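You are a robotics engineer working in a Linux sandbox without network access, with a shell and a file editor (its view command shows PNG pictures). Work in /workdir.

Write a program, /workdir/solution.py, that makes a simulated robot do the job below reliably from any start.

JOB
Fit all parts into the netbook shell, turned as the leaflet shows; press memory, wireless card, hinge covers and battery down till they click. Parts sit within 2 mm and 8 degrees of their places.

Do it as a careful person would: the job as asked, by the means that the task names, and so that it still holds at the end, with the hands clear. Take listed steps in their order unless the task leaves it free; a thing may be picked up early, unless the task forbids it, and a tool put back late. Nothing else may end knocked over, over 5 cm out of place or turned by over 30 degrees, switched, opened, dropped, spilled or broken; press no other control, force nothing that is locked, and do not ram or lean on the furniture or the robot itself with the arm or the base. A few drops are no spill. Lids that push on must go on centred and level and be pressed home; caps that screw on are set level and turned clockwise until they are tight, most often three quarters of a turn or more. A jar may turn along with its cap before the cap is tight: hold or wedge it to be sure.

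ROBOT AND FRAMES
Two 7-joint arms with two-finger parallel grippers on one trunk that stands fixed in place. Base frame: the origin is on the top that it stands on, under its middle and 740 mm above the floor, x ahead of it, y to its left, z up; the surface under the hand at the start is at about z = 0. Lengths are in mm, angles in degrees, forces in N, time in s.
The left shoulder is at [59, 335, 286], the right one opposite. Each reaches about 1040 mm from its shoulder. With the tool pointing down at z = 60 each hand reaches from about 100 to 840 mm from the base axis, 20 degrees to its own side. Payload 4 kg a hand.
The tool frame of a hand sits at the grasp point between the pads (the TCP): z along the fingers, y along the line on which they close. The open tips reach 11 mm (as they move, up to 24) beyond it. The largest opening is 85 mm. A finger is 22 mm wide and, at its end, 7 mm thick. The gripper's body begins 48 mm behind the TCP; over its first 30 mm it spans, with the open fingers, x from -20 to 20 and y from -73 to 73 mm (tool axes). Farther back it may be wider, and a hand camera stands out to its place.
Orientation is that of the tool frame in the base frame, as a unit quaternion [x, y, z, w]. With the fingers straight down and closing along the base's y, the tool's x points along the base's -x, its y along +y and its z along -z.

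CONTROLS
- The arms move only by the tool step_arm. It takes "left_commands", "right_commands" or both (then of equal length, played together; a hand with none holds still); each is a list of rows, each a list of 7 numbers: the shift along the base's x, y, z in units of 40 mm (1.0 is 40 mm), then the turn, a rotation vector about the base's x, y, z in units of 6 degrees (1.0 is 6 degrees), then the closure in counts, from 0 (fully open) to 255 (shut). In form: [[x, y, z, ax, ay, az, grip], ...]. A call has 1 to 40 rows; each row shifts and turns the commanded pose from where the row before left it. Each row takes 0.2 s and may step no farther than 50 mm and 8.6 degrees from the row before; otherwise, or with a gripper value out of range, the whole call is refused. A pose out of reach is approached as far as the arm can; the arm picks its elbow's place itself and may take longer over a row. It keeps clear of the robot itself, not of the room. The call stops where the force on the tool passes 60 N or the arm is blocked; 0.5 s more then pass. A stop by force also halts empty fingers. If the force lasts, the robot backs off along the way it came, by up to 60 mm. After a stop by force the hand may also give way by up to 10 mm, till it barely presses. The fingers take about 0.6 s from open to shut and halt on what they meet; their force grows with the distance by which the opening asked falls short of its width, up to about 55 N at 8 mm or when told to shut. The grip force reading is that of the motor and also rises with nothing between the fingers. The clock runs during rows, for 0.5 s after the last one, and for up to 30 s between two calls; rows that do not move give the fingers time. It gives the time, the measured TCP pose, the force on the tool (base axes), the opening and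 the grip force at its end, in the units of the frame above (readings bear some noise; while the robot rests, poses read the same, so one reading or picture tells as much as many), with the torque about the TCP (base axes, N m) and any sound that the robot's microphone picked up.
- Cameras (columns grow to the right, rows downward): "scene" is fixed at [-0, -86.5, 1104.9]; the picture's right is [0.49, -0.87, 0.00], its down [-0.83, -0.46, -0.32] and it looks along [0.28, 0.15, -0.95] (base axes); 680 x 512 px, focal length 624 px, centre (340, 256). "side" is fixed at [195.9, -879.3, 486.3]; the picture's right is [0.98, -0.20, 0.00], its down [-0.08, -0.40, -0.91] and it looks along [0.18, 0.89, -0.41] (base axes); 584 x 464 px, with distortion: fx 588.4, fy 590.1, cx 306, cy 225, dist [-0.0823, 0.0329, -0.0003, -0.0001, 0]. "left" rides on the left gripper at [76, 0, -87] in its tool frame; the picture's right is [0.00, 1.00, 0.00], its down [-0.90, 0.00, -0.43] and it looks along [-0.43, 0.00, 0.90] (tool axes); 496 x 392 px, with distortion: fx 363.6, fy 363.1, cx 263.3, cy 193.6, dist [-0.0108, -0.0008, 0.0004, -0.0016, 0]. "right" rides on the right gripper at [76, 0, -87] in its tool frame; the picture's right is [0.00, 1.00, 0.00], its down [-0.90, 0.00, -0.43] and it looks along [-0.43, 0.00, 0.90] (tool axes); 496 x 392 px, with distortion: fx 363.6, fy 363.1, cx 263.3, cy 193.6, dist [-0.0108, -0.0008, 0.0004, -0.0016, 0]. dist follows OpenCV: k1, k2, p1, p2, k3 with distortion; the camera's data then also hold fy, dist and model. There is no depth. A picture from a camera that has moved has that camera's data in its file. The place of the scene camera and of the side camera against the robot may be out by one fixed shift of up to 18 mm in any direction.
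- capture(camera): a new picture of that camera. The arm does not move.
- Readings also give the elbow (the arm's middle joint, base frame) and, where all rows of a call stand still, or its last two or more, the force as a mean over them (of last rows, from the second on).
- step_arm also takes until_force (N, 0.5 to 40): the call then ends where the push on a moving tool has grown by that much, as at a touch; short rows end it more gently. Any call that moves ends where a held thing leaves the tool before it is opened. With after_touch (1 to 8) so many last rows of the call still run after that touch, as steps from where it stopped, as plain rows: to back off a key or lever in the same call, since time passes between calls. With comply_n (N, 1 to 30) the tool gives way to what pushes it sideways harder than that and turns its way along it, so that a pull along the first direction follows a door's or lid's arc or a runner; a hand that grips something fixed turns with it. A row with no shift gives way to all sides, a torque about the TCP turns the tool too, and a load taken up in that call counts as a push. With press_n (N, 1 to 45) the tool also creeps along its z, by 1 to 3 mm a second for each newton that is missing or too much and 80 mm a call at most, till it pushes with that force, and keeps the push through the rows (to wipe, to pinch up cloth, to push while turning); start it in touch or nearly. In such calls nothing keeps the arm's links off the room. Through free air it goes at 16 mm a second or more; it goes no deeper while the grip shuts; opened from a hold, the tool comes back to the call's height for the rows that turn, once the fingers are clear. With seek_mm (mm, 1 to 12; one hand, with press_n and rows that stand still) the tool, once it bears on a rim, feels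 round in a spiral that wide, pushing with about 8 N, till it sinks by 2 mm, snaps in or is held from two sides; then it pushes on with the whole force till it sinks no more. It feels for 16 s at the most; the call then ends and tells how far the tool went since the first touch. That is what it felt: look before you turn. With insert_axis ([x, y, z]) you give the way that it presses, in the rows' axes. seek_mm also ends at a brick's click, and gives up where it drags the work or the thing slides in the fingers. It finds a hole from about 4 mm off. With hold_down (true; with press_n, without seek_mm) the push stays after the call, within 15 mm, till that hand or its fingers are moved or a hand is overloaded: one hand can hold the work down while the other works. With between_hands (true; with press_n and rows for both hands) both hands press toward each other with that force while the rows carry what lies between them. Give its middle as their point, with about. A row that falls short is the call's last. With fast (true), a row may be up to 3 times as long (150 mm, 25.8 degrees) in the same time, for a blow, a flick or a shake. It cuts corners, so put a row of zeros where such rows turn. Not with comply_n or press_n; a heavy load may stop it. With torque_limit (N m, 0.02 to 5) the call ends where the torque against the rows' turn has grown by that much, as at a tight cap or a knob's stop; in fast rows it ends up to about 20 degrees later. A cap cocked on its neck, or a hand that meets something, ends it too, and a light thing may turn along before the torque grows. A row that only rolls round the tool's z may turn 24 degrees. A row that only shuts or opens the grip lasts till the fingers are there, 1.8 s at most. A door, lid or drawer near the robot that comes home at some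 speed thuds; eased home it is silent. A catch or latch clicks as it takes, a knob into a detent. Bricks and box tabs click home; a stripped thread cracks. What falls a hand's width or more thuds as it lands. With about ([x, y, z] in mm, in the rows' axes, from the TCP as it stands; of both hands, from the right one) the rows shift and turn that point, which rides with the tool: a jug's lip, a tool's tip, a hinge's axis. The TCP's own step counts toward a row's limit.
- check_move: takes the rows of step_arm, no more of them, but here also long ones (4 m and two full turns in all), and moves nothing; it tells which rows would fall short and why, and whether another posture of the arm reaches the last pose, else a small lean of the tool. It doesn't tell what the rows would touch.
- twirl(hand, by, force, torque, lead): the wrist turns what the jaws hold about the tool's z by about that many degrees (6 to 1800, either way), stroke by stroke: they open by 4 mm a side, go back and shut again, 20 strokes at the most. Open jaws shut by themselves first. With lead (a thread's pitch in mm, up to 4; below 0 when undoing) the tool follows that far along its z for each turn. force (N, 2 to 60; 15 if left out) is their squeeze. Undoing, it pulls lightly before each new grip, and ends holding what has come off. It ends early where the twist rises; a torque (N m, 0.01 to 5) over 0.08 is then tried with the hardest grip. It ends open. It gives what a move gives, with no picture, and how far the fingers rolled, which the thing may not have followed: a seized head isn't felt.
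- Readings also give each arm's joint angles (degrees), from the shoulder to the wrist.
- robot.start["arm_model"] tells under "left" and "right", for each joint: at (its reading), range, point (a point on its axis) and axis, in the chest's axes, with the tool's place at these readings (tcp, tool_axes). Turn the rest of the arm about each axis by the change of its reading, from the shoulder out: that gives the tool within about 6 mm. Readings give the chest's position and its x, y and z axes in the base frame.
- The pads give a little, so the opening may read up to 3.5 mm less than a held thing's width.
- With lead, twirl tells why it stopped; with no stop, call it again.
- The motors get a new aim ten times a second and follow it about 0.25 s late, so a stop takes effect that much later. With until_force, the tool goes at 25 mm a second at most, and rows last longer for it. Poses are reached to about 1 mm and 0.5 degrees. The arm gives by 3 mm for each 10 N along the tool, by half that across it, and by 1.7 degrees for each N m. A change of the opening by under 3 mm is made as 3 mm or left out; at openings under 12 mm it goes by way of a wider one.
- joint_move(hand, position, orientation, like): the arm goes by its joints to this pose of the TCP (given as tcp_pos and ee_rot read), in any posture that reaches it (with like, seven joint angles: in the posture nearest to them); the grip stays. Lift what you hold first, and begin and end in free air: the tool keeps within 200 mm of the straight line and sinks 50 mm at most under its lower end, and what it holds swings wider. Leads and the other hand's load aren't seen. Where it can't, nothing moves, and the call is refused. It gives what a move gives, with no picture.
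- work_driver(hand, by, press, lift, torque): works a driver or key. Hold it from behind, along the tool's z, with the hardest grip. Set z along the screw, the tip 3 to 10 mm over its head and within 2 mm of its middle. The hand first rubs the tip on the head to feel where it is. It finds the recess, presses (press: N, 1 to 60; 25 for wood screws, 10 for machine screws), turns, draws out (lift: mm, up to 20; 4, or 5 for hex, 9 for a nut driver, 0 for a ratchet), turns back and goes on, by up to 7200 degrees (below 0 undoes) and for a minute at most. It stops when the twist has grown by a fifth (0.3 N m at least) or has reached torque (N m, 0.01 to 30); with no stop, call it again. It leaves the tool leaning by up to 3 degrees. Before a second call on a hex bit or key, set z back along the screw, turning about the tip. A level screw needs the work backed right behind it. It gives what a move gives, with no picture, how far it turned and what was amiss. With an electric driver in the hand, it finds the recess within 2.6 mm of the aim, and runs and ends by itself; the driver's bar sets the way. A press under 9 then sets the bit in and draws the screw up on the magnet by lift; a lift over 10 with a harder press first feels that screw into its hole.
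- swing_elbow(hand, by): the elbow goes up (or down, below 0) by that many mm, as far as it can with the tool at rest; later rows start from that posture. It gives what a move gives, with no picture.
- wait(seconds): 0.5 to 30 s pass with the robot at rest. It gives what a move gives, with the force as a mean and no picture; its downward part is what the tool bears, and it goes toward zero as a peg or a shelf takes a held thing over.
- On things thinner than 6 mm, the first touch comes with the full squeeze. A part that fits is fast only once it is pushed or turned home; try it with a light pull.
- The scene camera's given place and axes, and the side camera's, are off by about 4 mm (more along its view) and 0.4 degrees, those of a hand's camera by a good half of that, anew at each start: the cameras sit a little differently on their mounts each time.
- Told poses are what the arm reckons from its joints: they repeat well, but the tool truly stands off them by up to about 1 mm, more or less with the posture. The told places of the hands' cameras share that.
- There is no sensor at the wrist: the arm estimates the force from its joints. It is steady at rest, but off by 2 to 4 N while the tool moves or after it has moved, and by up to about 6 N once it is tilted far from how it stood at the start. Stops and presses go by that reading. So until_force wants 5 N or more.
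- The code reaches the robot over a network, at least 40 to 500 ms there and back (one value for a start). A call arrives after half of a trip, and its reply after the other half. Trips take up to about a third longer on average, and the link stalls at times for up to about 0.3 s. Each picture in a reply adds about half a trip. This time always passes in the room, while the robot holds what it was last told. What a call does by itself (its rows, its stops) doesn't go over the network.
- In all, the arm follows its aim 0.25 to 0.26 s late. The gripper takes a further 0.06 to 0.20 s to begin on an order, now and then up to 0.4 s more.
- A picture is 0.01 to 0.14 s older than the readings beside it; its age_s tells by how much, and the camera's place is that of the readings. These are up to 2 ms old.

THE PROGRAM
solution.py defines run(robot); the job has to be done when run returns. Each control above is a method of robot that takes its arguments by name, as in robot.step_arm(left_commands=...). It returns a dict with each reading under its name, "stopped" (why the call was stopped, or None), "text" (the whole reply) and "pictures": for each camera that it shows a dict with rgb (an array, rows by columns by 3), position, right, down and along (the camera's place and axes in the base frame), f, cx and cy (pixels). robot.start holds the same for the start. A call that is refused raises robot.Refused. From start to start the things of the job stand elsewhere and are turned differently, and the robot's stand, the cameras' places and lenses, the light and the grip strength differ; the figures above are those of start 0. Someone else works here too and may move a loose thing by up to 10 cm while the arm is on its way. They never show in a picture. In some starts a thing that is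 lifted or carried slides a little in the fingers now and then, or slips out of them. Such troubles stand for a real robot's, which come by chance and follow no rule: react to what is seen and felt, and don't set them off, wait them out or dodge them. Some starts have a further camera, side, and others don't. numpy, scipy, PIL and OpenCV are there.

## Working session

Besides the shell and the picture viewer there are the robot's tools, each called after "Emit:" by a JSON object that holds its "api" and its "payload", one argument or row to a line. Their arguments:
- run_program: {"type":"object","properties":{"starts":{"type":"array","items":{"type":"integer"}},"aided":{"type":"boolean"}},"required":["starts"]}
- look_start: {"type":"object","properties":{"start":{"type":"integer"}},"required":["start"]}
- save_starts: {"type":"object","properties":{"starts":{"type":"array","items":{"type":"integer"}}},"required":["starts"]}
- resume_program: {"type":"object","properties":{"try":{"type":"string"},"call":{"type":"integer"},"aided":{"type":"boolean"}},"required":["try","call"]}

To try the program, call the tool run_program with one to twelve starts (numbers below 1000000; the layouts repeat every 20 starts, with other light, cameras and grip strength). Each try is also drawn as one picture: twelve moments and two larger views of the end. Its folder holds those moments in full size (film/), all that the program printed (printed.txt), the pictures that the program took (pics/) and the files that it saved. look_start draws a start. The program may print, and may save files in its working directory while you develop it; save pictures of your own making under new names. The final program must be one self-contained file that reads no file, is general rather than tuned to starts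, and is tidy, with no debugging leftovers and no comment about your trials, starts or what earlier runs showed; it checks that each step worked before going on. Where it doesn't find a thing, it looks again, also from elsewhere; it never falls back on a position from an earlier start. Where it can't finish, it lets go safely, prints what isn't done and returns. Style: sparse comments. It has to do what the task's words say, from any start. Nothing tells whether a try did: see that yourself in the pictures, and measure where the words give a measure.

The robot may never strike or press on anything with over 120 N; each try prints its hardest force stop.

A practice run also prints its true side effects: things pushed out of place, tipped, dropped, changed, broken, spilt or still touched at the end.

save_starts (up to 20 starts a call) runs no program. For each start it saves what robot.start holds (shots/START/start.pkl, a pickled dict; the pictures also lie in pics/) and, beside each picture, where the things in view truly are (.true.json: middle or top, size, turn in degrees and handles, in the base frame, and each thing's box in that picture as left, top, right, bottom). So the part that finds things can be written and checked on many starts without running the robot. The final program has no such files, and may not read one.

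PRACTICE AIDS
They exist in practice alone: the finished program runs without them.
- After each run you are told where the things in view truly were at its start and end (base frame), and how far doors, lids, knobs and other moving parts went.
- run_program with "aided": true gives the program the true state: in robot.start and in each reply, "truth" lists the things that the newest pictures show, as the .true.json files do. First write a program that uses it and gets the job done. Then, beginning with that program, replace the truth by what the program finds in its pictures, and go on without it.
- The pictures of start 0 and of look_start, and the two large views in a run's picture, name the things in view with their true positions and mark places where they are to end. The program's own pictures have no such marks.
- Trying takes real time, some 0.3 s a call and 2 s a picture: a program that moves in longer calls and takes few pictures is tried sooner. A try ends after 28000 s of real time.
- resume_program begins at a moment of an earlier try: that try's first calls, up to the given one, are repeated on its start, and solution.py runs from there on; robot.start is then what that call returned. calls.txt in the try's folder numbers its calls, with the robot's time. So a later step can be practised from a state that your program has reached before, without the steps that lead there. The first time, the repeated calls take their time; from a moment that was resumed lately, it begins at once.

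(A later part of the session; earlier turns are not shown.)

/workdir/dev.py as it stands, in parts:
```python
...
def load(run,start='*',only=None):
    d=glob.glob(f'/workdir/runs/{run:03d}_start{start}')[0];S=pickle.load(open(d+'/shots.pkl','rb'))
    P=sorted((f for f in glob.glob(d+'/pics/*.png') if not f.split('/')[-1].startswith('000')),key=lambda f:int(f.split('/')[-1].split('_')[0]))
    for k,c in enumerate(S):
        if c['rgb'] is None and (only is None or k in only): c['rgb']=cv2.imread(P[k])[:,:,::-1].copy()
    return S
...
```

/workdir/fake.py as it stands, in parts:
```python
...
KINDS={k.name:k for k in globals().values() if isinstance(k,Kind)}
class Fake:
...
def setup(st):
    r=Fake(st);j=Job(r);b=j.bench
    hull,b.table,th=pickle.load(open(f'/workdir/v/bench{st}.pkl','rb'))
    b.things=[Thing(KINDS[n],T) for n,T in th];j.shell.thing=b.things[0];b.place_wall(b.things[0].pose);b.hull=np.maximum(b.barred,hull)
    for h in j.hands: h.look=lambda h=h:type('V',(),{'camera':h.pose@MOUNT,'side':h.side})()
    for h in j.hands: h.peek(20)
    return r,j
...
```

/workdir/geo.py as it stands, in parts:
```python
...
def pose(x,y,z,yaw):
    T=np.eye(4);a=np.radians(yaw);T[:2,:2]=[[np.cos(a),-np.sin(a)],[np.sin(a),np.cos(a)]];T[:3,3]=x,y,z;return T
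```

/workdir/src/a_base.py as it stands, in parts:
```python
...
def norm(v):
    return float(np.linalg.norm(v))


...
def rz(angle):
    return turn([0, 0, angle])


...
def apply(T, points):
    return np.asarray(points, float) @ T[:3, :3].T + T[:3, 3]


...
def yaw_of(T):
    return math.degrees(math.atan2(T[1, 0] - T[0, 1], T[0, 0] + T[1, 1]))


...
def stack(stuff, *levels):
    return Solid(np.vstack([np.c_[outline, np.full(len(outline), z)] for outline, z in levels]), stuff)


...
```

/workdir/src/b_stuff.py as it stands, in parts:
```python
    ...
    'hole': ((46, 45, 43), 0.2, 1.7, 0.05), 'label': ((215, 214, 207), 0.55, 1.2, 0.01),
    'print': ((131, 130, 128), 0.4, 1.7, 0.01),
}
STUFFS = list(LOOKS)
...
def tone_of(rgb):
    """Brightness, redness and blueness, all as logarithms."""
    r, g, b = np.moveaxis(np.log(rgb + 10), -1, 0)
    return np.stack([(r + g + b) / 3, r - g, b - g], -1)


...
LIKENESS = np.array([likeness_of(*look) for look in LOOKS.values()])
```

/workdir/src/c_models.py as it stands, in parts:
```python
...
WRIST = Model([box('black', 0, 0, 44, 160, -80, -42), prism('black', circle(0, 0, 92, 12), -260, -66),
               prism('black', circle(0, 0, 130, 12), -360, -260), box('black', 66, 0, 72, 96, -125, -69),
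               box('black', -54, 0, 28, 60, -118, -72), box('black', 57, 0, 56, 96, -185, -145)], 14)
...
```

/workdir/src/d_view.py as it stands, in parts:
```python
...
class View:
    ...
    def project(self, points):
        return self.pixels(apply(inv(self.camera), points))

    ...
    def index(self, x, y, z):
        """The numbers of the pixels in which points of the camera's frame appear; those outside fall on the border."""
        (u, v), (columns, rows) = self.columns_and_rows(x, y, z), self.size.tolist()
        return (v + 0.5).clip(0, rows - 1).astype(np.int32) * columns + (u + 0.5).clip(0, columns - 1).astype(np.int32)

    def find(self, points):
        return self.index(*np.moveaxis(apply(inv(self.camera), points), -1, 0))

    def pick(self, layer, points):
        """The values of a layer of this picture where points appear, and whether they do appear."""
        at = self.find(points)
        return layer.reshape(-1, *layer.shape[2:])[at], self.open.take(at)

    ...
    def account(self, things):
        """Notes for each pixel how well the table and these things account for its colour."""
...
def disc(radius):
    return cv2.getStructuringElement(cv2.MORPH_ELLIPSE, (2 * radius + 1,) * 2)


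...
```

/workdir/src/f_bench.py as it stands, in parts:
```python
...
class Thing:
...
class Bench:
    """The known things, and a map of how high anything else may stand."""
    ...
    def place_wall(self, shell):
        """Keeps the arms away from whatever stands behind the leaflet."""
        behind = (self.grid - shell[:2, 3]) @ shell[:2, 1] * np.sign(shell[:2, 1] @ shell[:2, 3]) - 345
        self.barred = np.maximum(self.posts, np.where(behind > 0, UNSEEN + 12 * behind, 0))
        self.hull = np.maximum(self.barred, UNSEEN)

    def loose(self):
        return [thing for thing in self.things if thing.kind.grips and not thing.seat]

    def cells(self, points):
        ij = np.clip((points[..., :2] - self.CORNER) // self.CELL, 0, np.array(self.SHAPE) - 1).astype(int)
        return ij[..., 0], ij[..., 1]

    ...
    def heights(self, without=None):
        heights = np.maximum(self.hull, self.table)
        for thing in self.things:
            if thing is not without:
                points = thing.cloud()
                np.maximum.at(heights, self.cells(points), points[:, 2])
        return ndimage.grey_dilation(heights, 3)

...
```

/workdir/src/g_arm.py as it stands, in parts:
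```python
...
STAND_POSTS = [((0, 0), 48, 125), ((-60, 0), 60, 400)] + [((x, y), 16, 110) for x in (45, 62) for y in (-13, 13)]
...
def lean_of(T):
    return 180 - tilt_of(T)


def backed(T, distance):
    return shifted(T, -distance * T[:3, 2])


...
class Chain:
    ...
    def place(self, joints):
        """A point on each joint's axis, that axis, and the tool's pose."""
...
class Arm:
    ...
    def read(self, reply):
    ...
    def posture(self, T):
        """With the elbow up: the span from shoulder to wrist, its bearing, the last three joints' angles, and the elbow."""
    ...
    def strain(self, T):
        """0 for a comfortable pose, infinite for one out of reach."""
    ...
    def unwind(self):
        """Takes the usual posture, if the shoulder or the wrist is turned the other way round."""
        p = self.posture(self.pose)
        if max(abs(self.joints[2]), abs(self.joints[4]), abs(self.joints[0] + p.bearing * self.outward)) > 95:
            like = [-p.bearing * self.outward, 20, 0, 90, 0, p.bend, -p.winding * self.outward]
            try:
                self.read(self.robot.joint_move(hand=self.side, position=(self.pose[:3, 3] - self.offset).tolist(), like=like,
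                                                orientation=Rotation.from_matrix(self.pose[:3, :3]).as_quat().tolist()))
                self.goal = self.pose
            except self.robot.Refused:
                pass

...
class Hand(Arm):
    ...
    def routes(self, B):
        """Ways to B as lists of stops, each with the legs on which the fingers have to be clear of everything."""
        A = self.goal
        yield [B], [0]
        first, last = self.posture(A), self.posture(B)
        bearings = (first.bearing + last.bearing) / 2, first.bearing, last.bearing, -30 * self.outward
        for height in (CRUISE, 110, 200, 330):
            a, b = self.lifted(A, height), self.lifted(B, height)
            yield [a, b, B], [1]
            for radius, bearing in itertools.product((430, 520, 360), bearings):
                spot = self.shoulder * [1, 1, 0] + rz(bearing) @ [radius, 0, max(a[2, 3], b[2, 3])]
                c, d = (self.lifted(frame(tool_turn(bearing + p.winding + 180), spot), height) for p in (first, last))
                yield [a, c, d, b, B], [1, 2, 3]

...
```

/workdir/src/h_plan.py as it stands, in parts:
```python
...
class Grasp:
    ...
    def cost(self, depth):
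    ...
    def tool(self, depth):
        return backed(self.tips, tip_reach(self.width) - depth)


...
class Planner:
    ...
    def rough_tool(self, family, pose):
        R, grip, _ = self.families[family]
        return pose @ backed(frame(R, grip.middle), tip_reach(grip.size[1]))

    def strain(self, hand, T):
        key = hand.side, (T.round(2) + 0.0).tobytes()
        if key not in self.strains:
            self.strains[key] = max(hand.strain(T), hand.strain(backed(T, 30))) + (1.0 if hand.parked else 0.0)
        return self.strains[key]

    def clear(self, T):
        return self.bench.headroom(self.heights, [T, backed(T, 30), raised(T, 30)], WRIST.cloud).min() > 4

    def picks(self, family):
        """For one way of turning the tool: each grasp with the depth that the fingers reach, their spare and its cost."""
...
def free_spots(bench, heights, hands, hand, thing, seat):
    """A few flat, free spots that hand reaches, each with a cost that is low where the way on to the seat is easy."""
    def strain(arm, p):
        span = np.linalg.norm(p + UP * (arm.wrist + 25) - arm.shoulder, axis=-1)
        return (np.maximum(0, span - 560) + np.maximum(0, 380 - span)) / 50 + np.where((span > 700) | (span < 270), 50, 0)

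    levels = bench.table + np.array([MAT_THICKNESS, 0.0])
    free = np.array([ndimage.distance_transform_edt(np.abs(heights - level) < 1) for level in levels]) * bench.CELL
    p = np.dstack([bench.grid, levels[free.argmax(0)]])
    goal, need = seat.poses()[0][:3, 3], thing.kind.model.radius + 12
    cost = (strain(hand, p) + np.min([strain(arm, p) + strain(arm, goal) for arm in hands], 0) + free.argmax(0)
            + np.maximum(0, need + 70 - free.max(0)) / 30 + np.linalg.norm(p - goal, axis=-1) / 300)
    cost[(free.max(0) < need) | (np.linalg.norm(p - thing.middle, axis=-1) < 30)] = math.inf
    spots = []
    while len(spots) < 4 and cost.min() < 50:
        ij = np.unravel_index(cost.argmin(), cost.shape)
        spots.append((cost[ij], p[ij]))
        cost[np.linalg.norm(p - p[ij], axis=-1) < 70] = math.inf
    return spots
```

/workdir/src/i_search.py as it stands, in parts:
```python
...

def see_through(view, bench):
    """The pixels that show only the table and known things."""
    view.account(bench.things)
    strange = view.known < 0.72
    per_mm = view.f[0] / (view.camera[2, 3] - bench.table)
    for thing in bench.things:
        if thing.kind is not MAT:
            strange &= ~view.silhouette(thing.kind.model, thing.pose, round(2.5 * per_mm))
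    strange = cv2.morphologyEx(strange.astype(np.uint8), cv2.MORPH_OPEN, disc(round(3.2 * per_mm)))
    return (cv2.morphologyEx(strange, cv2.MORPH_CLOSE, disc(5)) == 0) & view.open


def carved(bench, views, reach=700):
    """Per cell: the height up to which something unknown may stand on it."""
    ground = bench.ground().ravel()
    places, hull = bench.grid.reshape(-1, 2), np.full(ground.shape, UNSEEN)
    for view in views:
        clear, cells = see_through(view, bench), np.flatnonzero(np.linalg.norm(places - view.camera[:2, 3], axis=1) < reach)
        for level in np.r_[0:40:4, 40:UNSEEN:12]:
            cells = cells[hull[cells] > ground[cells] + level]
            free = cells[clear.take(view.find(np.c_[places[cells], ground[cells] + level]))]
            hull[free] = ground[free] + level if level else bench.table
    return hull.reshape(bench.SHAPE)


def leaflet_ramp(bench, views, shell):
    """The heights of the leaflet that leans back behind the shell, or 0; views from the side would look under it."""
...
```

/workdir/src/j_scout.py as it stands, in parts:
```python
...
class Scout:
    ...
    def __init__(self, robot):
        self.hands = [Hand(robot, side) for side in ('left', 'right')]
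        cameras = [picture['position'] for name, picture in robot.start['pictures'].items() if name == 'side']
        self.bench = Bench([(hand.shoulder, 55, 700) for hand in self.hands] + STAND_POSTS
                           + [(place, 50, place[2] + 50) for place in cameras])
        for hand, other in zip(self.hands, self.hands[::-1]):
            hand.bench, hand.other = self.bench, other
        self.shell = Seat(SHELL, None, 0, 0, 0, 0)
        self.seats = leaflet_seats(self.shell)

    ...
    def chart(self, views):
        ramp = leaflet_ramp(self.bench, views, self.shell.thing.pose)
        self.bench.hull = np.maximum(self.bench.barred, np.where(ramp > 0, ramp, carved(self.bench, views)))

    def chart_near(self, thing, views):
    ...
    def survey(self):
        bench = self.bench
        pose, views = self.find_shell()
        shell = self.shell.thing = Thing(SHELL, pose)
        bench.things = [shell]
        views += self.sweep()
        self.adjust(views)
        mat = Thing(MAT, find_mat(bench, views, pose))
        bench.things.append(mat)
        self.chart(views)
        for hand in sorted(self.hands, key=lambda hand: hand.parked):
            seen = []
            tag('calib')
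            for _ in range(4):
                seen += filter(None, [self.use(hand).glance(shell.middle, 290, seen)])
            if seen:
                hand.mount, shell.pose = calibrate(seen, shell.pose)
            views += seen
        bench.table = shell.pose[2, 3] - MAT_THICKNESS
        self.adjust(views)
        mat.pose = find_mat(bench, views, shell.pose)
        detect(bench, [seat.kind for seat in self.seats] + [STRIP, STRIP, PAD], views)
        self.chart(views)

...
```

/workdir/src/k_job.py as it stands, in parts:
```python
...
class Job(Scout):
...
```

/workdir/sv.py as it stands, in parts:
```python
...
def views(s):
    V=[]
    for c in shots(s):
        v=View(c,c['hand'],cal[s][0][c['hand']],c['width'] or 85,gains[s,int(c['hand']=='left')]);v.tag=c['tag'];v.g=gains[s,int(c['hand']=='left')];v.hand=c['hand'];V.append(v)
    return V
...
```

```bash
cd /workdir && export OMP_NUM_THREADS=1 OPENBLAS_NUM_THREADS=1 && cat > t6.py <<'E'
from fake import *
out=[]
for st,p in ((6,(501,-463)),(10,(429,-416)),(12,(385,-373)),(13,(357,-376)),(16,(537,-463)),(7,(103,-265)),(5,(136,-39)),(17,(98,-171))):
    r,j=setup(st);b=j.bench;H=b.heights();p=np.array([*p,8.]);V=views(st)
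    v=min(V,key=lambda v:norm(v.project(p)-v.c)+(v.camera[2,3]<300)*300)
    g=np.stack(np.meshgrid(np.arange(150,-150,-1.),np.arange(150,-150,-1.),indexing='ij'),-1)+p[:2];G=np.dstack([g,np.zeros(g.shape[:2])])
    im=(v.rgb*v.g).clip(0,255).astype(np.uint8).reshape(-1,3)[v.find(G)][...,::-1].copy()
    h=cv2.applyColorMap(np.clip(H[b.cells(G)]/200*255,0,255).astype(np.uint8),cv2.COLORMAP_JET)
    cv2.putText(im,str(st),(5,20),0,.7,(0,255,255),2);out.append(np.hstack([im,h]))
cv2.imwrite('v/a.png',np.vstack([np.hstack(out[k:k+2]) for k in range(0,8,2)]))
E
timeout 300 python3 t6.py
```

```text
(no output)
```

View /workdir/v/a.png

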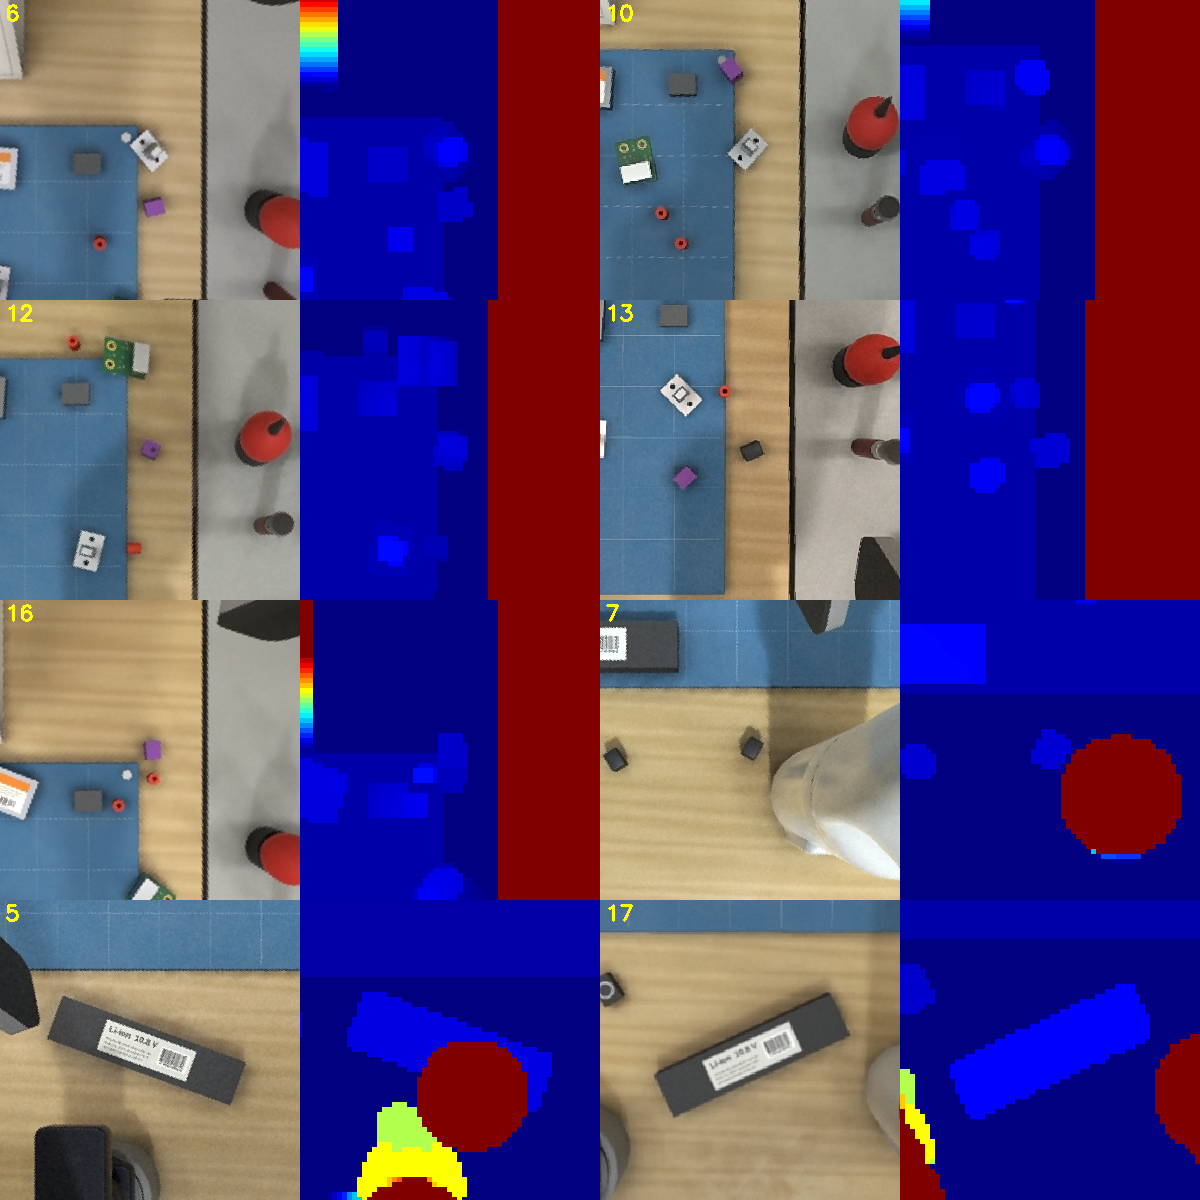

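```bash
cd /workdir && export OMP_NUM_THREADS=1 OPENBLAS_NUM_THREADS=1 && cat > t7.py <<'E'
from fake import *
for s in range(20):
    st=pickle.load(open(f'/workdir/shots/{s}/start.pkl','rb'));print(s,np.round(st['pictures']['side']['position']),end='; ')
print()
r,j=setup(7);b=j.bench
th=min(b.loose(),key=lambda t:norm(t.middle-[103,-265,8]));print(th.middle,yaw_of(th.pose))
P=Planner(b,j.hands,th,set())
for f in range(len(P.families)):
    T=P.rough_tool(f,th.pose)
    if lean_of(T)<60 and abs(T[2,1])<.62 and T[:2,2]@(th.middle-j.hands[1].shoulder)[:2]<1:
        pk=P.picks(f)
        if not pk: print(f,'nopick');continue
        T=th.pose@pk[0][0].tool(pk[0][1]);p=apply(T,WRIST.cloud)
        print(f,round(lean_of(T)),'d',round(np.linalg.norm((p-j.hands[1].shoulder)[:,:2],axis=1).min()),'zmin',round(p[:,2].min()),P.clear(T),[(round(P.strain(h,T),1),np.round(h.posture(T)[:5]).tolist()) for h in j.hands])
E
timeout 300 python3 t7.py
```

```text
0 [ 196. -879.  486.]; 1 [  863. -1157.   375.]; 2 [ 434. -964.  536.]; 3 [ 41. 864. 461.]; 4 [ -216. -1229.   482.]; 5 [  91.  -60. 1029.]; 6 [  15. -959.  535.]; 7 [-409.  438.  468.]; 8 [-150. -872.  406.]; 9 [  24. -857.  407.]; 10 [156. 834. 332.]; 11 [  12. -898.  429.]; 12 [-1137. -1658.   831.]; 13 [ 114. -887.  448.]; 14 [ 207. -907.  458.]; 15 [ -492. -1230.   403.]; 16 [ -113. -1280.   381.]; 17 [ 282. -947.  404.]; 18 [176. 821. 544.]; 19 [  38. -864.  416.]; 
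[ 103.14 -265.23    7.65] 152.69033746518383
0 0 d 2 zmin 73 False [(0.0, [603.0, -86.0, 0.0, 54.0, -31.0]), (inf, [100.0, 57.0, -180.0, 3.0, 6.0])]
1 11 d 3 zmin 69 False [(0.0, [548.0, -83.0, -11.0, 37.0, -43.0]), (inf, [156.0, 59.0, -170.0, 3.0, 14.0])]
2 22 d 25 zmin 62 False [(0.5, [496.0, -79.0, -38.0, 23.0, -72.0]), (inf, [213.0, 60.0, -3.0, 17.0, 179.0])]
3 34 d 51 zmin 51 False [(1.6, [452.0, -74.0, -89.0, 22.0, -127.0]), (inf, [269.0, 61.0, -2.0, 32.0, 180.0])]
4 45 d 78 zmin 29 False [(inf, [418.0, -69.0, -116.0, 36.0, -160.0]), (inf, [323.0, 61.0, -1.0, 45.0, -180.0])]
5 56 d 108 zmin 8 False [(inf, [398.0, -64.0, -124.0, 53.0, -174.0]), (inf, [376.0, 61.0, -1.0, 58.0, -180.0])]
32 0 d 15 zmin 73 False [(1.1, [603.0, -86.0, 0.0, 54.0, 149.0]), (inf, [100.0, 57.0, -180.0, 3.0, -174.0])]
59 56 d 130 zmin -22 False [(inf, [398.0, -64.0, -124.0, 53.0, 6.0]), (0.0, [376.0, 61.0, -1.0, 58.0, 0.0])]
60 45 d 104 zmin 3 False [(inf, [418.0, -69.0, -116.0, 36.0, 20.0]), (0.2, [323.0, 61.0, -1.0, 45.0, 0.0])]
61 34 d 81 zmin 30 False [(1.2, [452.0, -74.0, -89.0, 22.0, 53.0]), (2.0, [269.0, 61.0, -2.0, 32.0, -0.0])]
62 22 d 57 zmin 56 False [(0.5, [496.0, -79.0, -38.0, 23.0, 108.0]), (inf, [213.0, 60.0, -3.0, 17.0, -1.0])]
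63 11 d 35 zmin 69 False [(0.8, [548.0, -83.0, -11.0, 37.0, 137.0]), (inf, [156.0, 59.0, -170.0, 3.0, -166.0])]
64 nopick
91 56 d 56 zmin -22 False [(inf, [790.0, -68.0, -40.0, 121.0, 49.0]), (0.5, [315.0, -11.0, 18.0, 46.0, 4.0])]
92 45 d 42 zmin 4 False [(inf, [753.0, -70.0, -32.0, 116.0, 49.0]), (2.2, [263.0, -9.0, 24.0, 34.0, 7.0])]
93 34 d 29 zmin 31 False [(inf, [716.0, -73.0, -24.0, 99.0, 45.0]), (inf, [212.0, -4.0, 36.0, 22.0, 15.0])]
94 22 d 14 zmin 57 False [(1.5, [677.0, -77.0, -17.0, 81.0, 45.0]), (inf, [163.0, 4.0, 87.0, 11.0, 57.0])]
95 11 d 3 zmin 69 False [(0.2, [639.0, -81.0, -10.0, 67.0, 49.0]), (inf, [122.0, 21.0, 117.0, 9.0, 70.0])]
96 nopick
97 11 d 3 zmin 69 False [(0.7, [639.0, -81.0, -10.0, 67.0, -131.0]), (inf, [122.0, 21.0, 117.0, 9.0, -110.0])]
98 22 d 14 zmin 62 False [(2.2, [677.0, -77.0, -17.0, 81.0, -135.0]), (inf, [163.0, 4.0, 87.0, 11.0, -123.0])]
99 34 d 29 zmin 52 False [(inf, [716.0, -73.0, -24.0, 99.0, -135.0]), (inf, [212.0, -4.0, 36.0, 22.0, -165.0])]
100 45 d 35 zmin 30 False [(inf, [753.0, -70.0, -32.0, 116.0, -131.0]), (inf, [263.0, -9.0, 24.0, 34.0, -173.0])]
101 56 d 48 zmin 8 False [(inf, [790.0, -68.0, -40.0, 121.0, -131.0]), (inf, [315.0, -11.0, 18.0, 46.0, -176.0])]
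```

```bash
cd /workdir && export OMP_NUM_THREADS=1 OPENBLAS_NUM_THREADS=1 && cat > t8.py <<'E'
from fake import *
for st in range(0,20,2):
    r,j=setup(st);b=j.bench;S=b.things[0].pose;V=views(st);c=[]
    P=apply(S,[[x,y,-8] for x in range(425,460,5) for y in range(-200,200,10)])
    for v in V:
        a,ok=v.pick(v.image,P);c+=list(a[ok])
    c=np.array(c);t=tone_of(c);print(st,len(c),np.median(c,0),np.percentile(c[:,1],[5,95]),np.median(t,0)[1:],t[:,1:].std(0))
E
timeout 300 python3 t8.py
```

```text
0 1002 [136.37 136.39 129.31] [104.88 159.46] [-0.   -0.05] [0.01 0.01]
2 1002 [144.99 144.11 137.69] [107.59 178.45] [ 0.   -0.04] [0.02 0.01]
4 915 [152.54 153.19 146.1 ] [131.76 166.95] [-0.   -0.04] [0.01 0.01]
6 831 [155.6  153.69 150.48] [132.48 162.87] [ 0.01 -0.02] [0. 0.]
8 995 [145.93 144.17 138.8 ] [118.49 168.8 ] [ 0.01 -0.04] [0.01 0.01]
10 924 [150.14 152.38 146.44] [132.05 169.62] [-0.01 -0.04] [0.   0.01]
12 963 [151.15 151.04 144.56] [116.71 186.46] [ 0.   -0.04] [0.01 0.01]
14 891 [151.2  154.71 150.5 ] [131.63 171.07] [-0.02 -0.03] [0.01 0.01]
16 829 [170.8  169.41 161.19] [137.79 181.51] [ 0.01 -0.05] [0.   0.01]
18 958 [139.02 139.73 135.35] [102.35 173.6 ] [-0.01 -0.03] [0.   0.01]
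```

```bash
cd /workdir && export OMP_NUM_THREADS=1 OPENBLAS_NUM_THREADS=1 && python3 - <<'E'
def sub(p,a,b):
    s=open(p).read();assert s.count(a)==1,(p,a,s.count(a));open(p,'w').write(s.replace(a,b))
sub('src/b_stuff.py',"""1.7, 0.01),
}""","""1.7, 0.01), 'worktop': ((150, 150, 144), 0.5, 1.3, 0.02),
}""")
sub('src/i_search.py','''    """The pixels that show only the table and known things."""
    view.account(bench.things)
    strange = view.known < 0.72
    per_mm = view.f[0] / (view.camera[2, 3] - bench.table)
''','''    """The pixels that show only the tables and known things."""
    view.account(bench.things)
    per_mm = view.f[0] / (view.camera[2, 3] - bench.table)
    worktop = (cv2.medianBlur(LIKENESS[STUFFS.index('worktop')][view.code], 5) > 0.6).astype(np.uint8)
    strange = (view.known < 0.72) & (cv2.morphologyEx(worktop, cv2.MORPH_OPEN, disc(round(12 * per_mm))) == 0)
''')
sub('src/j_scout.py','''        cameras = [picture['position'] for name, picture in robot.start['pictures'].items() if name == 'side']
        self.bench = Bench([(hand.shoulder, 55, 700) for hand in self.hands] + STAND_POSTS
                           + [(place, 50, place[2] + 50) for place in cameras])
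''','''        self.bench = Bench([(hand.shoulder, 47, 700) for hand in self.hands] + STAND_POSTS)
''')
sub('src/g_arm.py','''            like = [-p.bearing * self.outward, 20, 0, 90, 0, p.bend, -p.winding * self.outward]
''','''            like = [-p.bearing * self.outward, 20, 0, 90, 0, p.bend, self.joints[6]]
            R = rz(-self.joints[6] * self.outward - p.winding) @ self.pose[:3, :3]
''')
sub('src/g_arm.py','Rotation.from_matrix(self.pose[:3, :3]).as_quat()','Rotation.from_matrix(R).as_quat()')
sub('src/g_arm.py','(430, 520, 360), bearings','(430, 520, 360, 300), bearings')
E
cat s6.py | head -30; cat > t9.py <<'E'
from fake import *
def work(st):
    r=Fake(st);j=Job(r);b=j.bench
    hull,b.table,th=pickle.load(open(f'/workdir/v/bench{st}.pkl','rb'))
    b.things=[Thing(KINDS[n],T) for n,T in th];j.shell.thing=b.things[0];b.place_wall(b.things[0].pose)
    j.chart(views(st));pickle.dump((b.hull,b.table,th),open(f'/workdir/v/bench{st}.pkl','wb'))
import multiprocessing as mp
with mp.Pool(2) as p: p.map(work,range(20))
E
timeout 500 python3 t9.py && timeout 200 python3 t6.py
```

```text
from sv import *
import dev
LOG=[]
def note(*a): LOG.append(a)
dev.note=note
def work(s):
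    t0=time.time();V=views(s);b=Bench([]);S=cal[s][1][0];LOG.clear()
    M=find_mat(b,[v for v in V if v.tag=='survey'],S);b.things=[Thing(SHELL,S),Thing(MAT,M)]
    wanted=[x.kind for x in leaflet_seats(None)]+[STRIP,STRIP,PAD]
    detect(b,wanted,V)
    out=['== %d mat %s t%.0f'%(s,twist_between(S,M)[[0,1,5]],time.time()-t0)]
    left=list(b.things[2:])
    for t in truth(s):
        k=NAMES[t['name']];c=[x for x in left if x.kind is k]
        x=min(c,key=lambda x:norm(x.middle-t['centre']),default=None)
        if x is None or norm(x.middle-t['centre'])>15: out.append('  MISSING %s %s tilt %d'%(k.name,t['centre'],t['tilt']));continue
        left.remove(x);e=x.middle-t['centre'];dy=wrap(yaw_of(x.pose)-t['yaw'],360/k.turns) if k.turns else 0
        if norm(e)>4.5 or abs(tilt_of(x.pose)-t['tilt'])>6 and not k.flips and k is not INLET or abs(dy)>6 and k is not INLET: out.append('  off %s %s yaw %.0f tilt %.0f/%d'%(k.name,e.round(1),dy,tilt_of(x.pose),t['tilt']))
    out.append('  rest: '+'; '.join('%s %s t%.0f'%(x.kind.name[-7:],x.middle.round(),tilt_of(x.pose)) for x in left))
    seen=[a for a in LOG if a[0]=='  seen'];nots=[a for a in LOG if a[0]=='  not' and float(a[3].split()[0][1:])>.2]
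    q=lambda a:float(a[3].split('q')[1])
    out.append('  weakest '+'; '.join('%s %s'%(a[1],a[3]) for a in sorted(seen,key=q)[:2])+' | best rejected '+'; '.join('%s %s %s'%(a[1],a[2].round(),a[3]) for a in sorted(nots,key=q)[-2:]))
    pickle.dump(([(x.kind.name,x.pose) for x in b.things],LOG),open(f'v/det{s}.pkl','wb'))
    return '\n'.join(out)
if __name__=='__main__':
    import multiprocessing as mp
    with mp.Pool(2) as p:
        for o in p.imap(work,[int(a) for a in sys.argv[1:]] or range(20)): print(o,flush=True)
```

View /workdir/v/a.png

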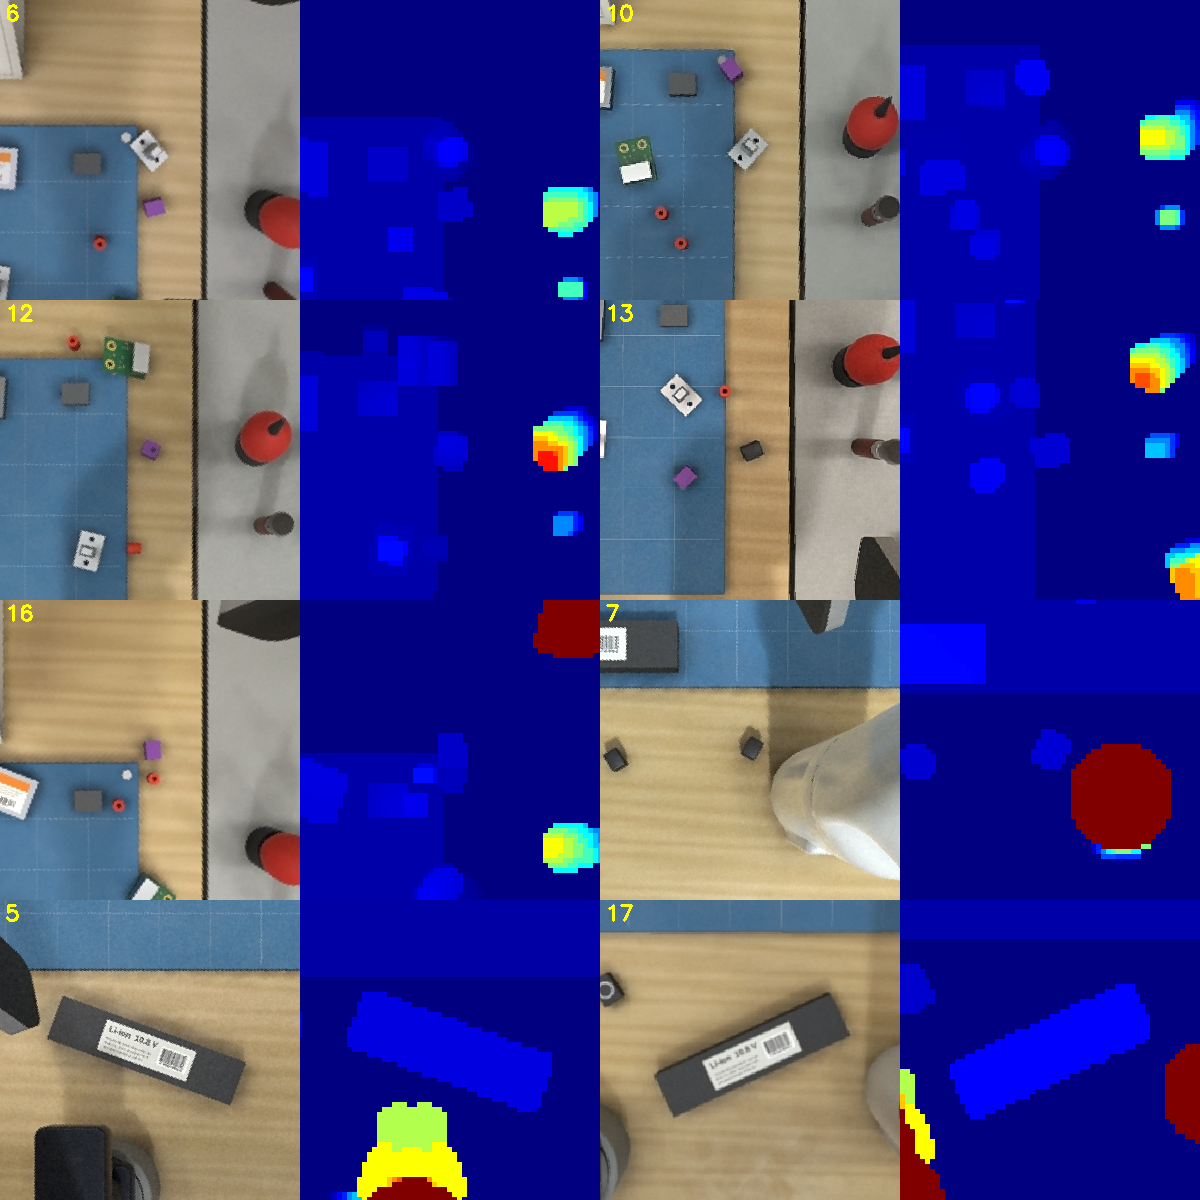

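```bash
cd /workdir && export OMP_NUM_THREADS=1 OPENBLAS_NUM_THREADS=1 && cat > ed.py <<'E'
def sub(p,a,b):
    p='/workdir/src/'+p if '/' not in p and p[1]=='_' else p
    s=open(p).read();assert s.count(a)==1,(p,a,s.count(a));open(p,'w').write(s.replace(a,b))
E
python3 - <<'E'
from ed import sub
sub('i_search.py','''def see_through(view, bench):
    """The pixels that show only the tables and known things."""
    view.account(bench.things)
    per_mm = view.f[0] / (view.camera[2, 3] - bench.table)
    worktop = (cv2.medianBlur(LIKENESS[STUFFS.index('worktop')][view.code], 5) > 0.6).astype(np.uint8)
    strange = (view.known < 0.72) & (cv2.morphologyEx(worktop, cv2.MORPH_OPEN, disc(round(12 * per_mm))) == 0)
''','''def see_through(view, bench, worktops=False):
    """The pixels that show only the table and known things, or else the grey worktops next to it."""
    view.account(bench.things)
    strange = view.known < 0.72
    per_mm = view.f[0] / (view.camera[2, 3] - bench.table)
    if worktops:
        grey = (cv2.medianBlur(LIKENESS[STUFFS.index('worktop')][view.code], 5) > 0.6).astype(np.uint8)
        strange &= cv2.morphologyEx(grey, cv2.MORPH_OPEN, disc(round(12 * per_mm))) == 0
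''')
sub('i_search.py','''def carved(bench, views, reach=700):''','''def carved(bench, views, reach=700, worktops=False):''')
sub('i_search.py','''        clear, cells = see_through(view, bench), np.flatnonzero(np.linalg.norm(places - view.camera[:2, 3], axis=1) < reach)
''','''        clear = see_through(view, bench, worktops)
        cells = np.flatnonzero(np.linalg.norm(places - view.camera[:2, 3], axis=1) < reach)
''')
sub('j_scout.py','''        ramp = leaflet_ramp(self.bench, views, self.shell.thing.pose)
        self.bench.hull = np.maximum(self.bench.barred, np.where(ramp > 0, ramp, carved(self.bench, views)))
''','''        bench = self.bench
        ramp = leaflet_ramp(bench, views, self.shell.thing.pose)
        bench.hull = np.maximum(bench.barred, np.where(ramp > 0, ramp, carved(bench, views, worktops=ramp.any())))
''')
E
cat >> t9.py <<'E'
out=[]
for st in range(20):
    r,j=setup(st);b=j.bench;im=cv2.applyColorMap(np.clip(b.heights()/300*255,0,255).astype(np.uint8),cv2.COLORMAP_JET)[::-1,::-1][60:300,90:410].copy();cv2.putText(im,str(st),(5,20),0,.7,(255,255,255),2);out.append(im)
cv2.imwrite('v/a.png',np.vstack([np.hstack(out[k:k+4]) for k in range(0,20,4)]))
E
timeout 500 python3 t9.py
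```

```text
(no output)
```

View /workdir/v/a.png

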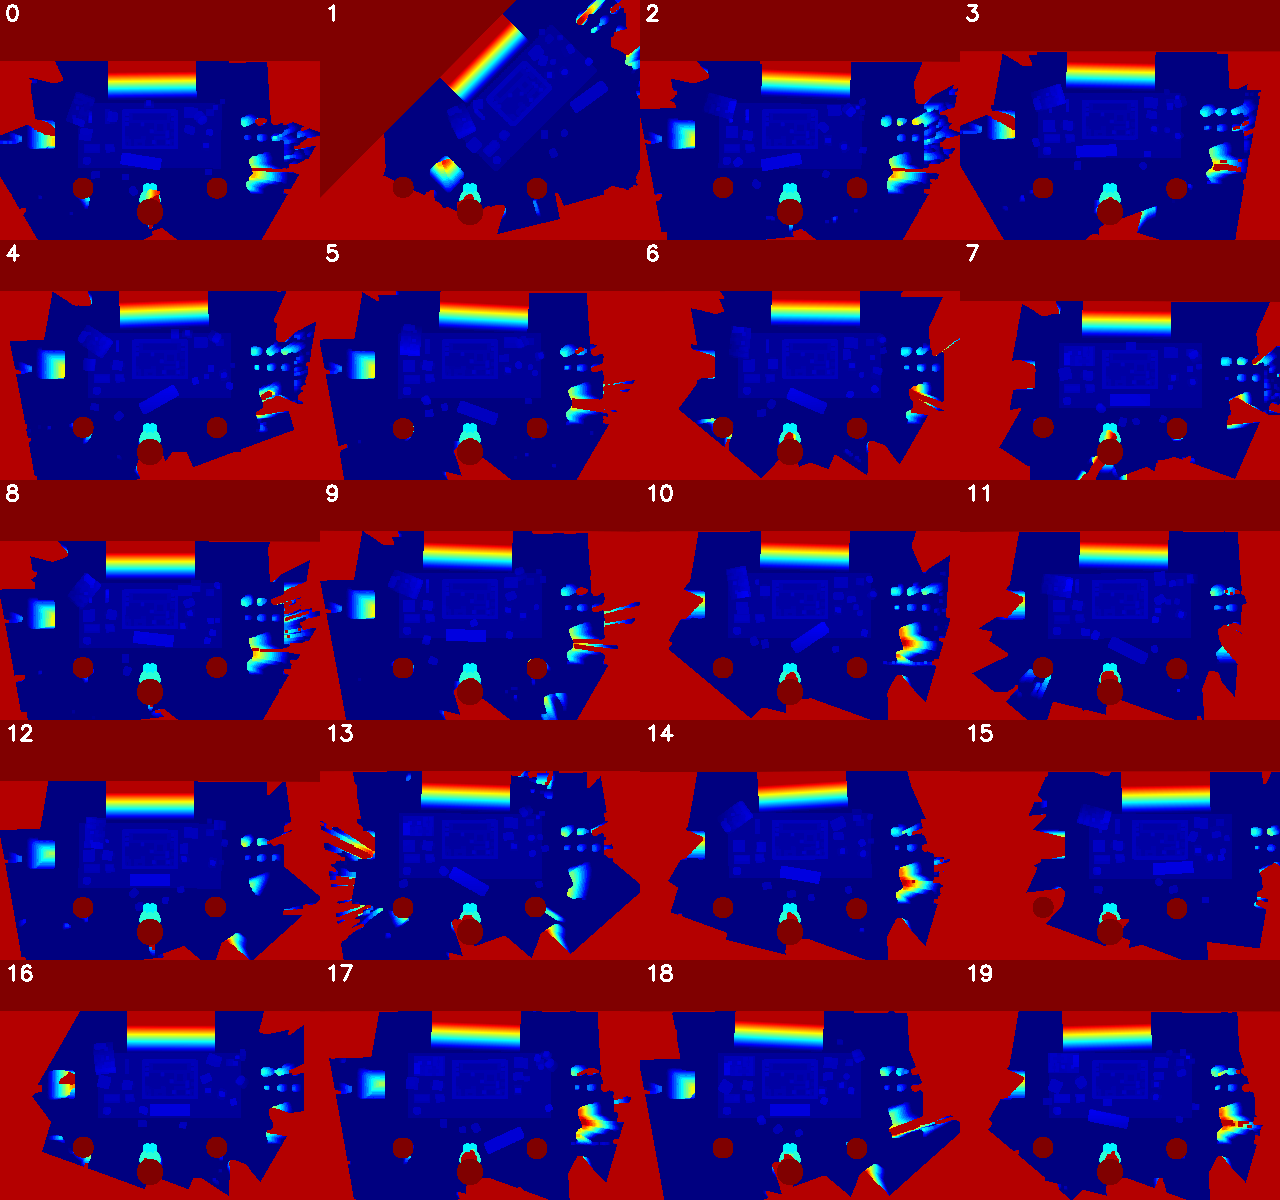

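```bash
cd /workdir && export OMP_NUM_THREADS=1 OPENBLAS_NUM_THREADS=1 && python3 - <<'E'
from ed import sub
sub('h_plan.py','''            self.strains[key] = max(hand.strain(T), hand.strain(backed(T, 30))) + (1.0 if hand.parked else 0.0)
''','''            failures = sum(side == hand.side for side, _ in self.banned)
            self.strains[key] = max(hand.strain(T), hand.strain(backed(T, 30))) + hand.parked + failures
''')
sub('h_plan.py','''    cost[(free.max(0) < need) | (np.linalg.norm(p - thing.middle, axis=-1) < 30)] = math.inf
''','''    outlying = (free.argmax(0) == 1) & (np.linalg.norm(p - bench.things[0].middle, axis=-1) > 300)
    cost[outlying | (free.max(0) < need) | (np.linalg.norm(p - thing.middle, axis=-1) < 30)] = math.inf
''')
E
timeout 560 python3 t3.py -r
```

```text
0 t708 cpu14 q5 77 q6 16 maxcost 10: speaker x1; hinge x1
1 t617 cpu21 q5 54 q6 16 maxcost 8: barred main board r {'other': 66} [570.  50.   1.  58. -24.] q[ 65.  33.   4.  97.  23.  49. -97.]; barred main board r {'other': 63} [570.  50.   1.  58. 156.] q[ 65.  33.   4.  97.  24.  49. -97.]
2 t595 cpu13 q5 54 q6 18 maxcost 5: 
3 t596 cpu13 q5 54 q6 15 maxcost 8: 
4 t640 cpu14 q5 64 q6 15 maxcost 7: hinge x1
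5 t617 cpu14 q5 51 q6 16 maxcost 16: 
6 t609 cpu14 q5 48 q6 17 maxcost 8: 
7 t668 cpu14 q5 71 q6 16 maxcost 8: 
8 t625 cpu13 q5 55 q6 22 maxcost 5: 
9 t597 cpu14 q5 63 q6 16 maxcost 8: 
10 t574 cpu15 q5 55 q6 17 maxcost 6: 
11 t597 cpu13 q5 55 q6 16 maxcost 10: 
12 t639 cpu15 q5 53 q6 19 maxcost 12: speaker x1
13 t614 cpu12 q5 57 q6 19 maxcost 7: 
14 t605 cpu13 q5 57 q6 20 maxcost 5: 
15 t639 cpu16 q5 62 q6 16 maxcost 9: 
16 t593 cpu13 q5 54 q6 17 maxcost 5: 
17 t584 cpu13 q5 51 q6 19 maxcost 6: 
18 t596 cpu13 q5 53 q6 17 maxcost 5: 
19 t613 cpu13 q5 56 q6 19 maxcost 11: 
```

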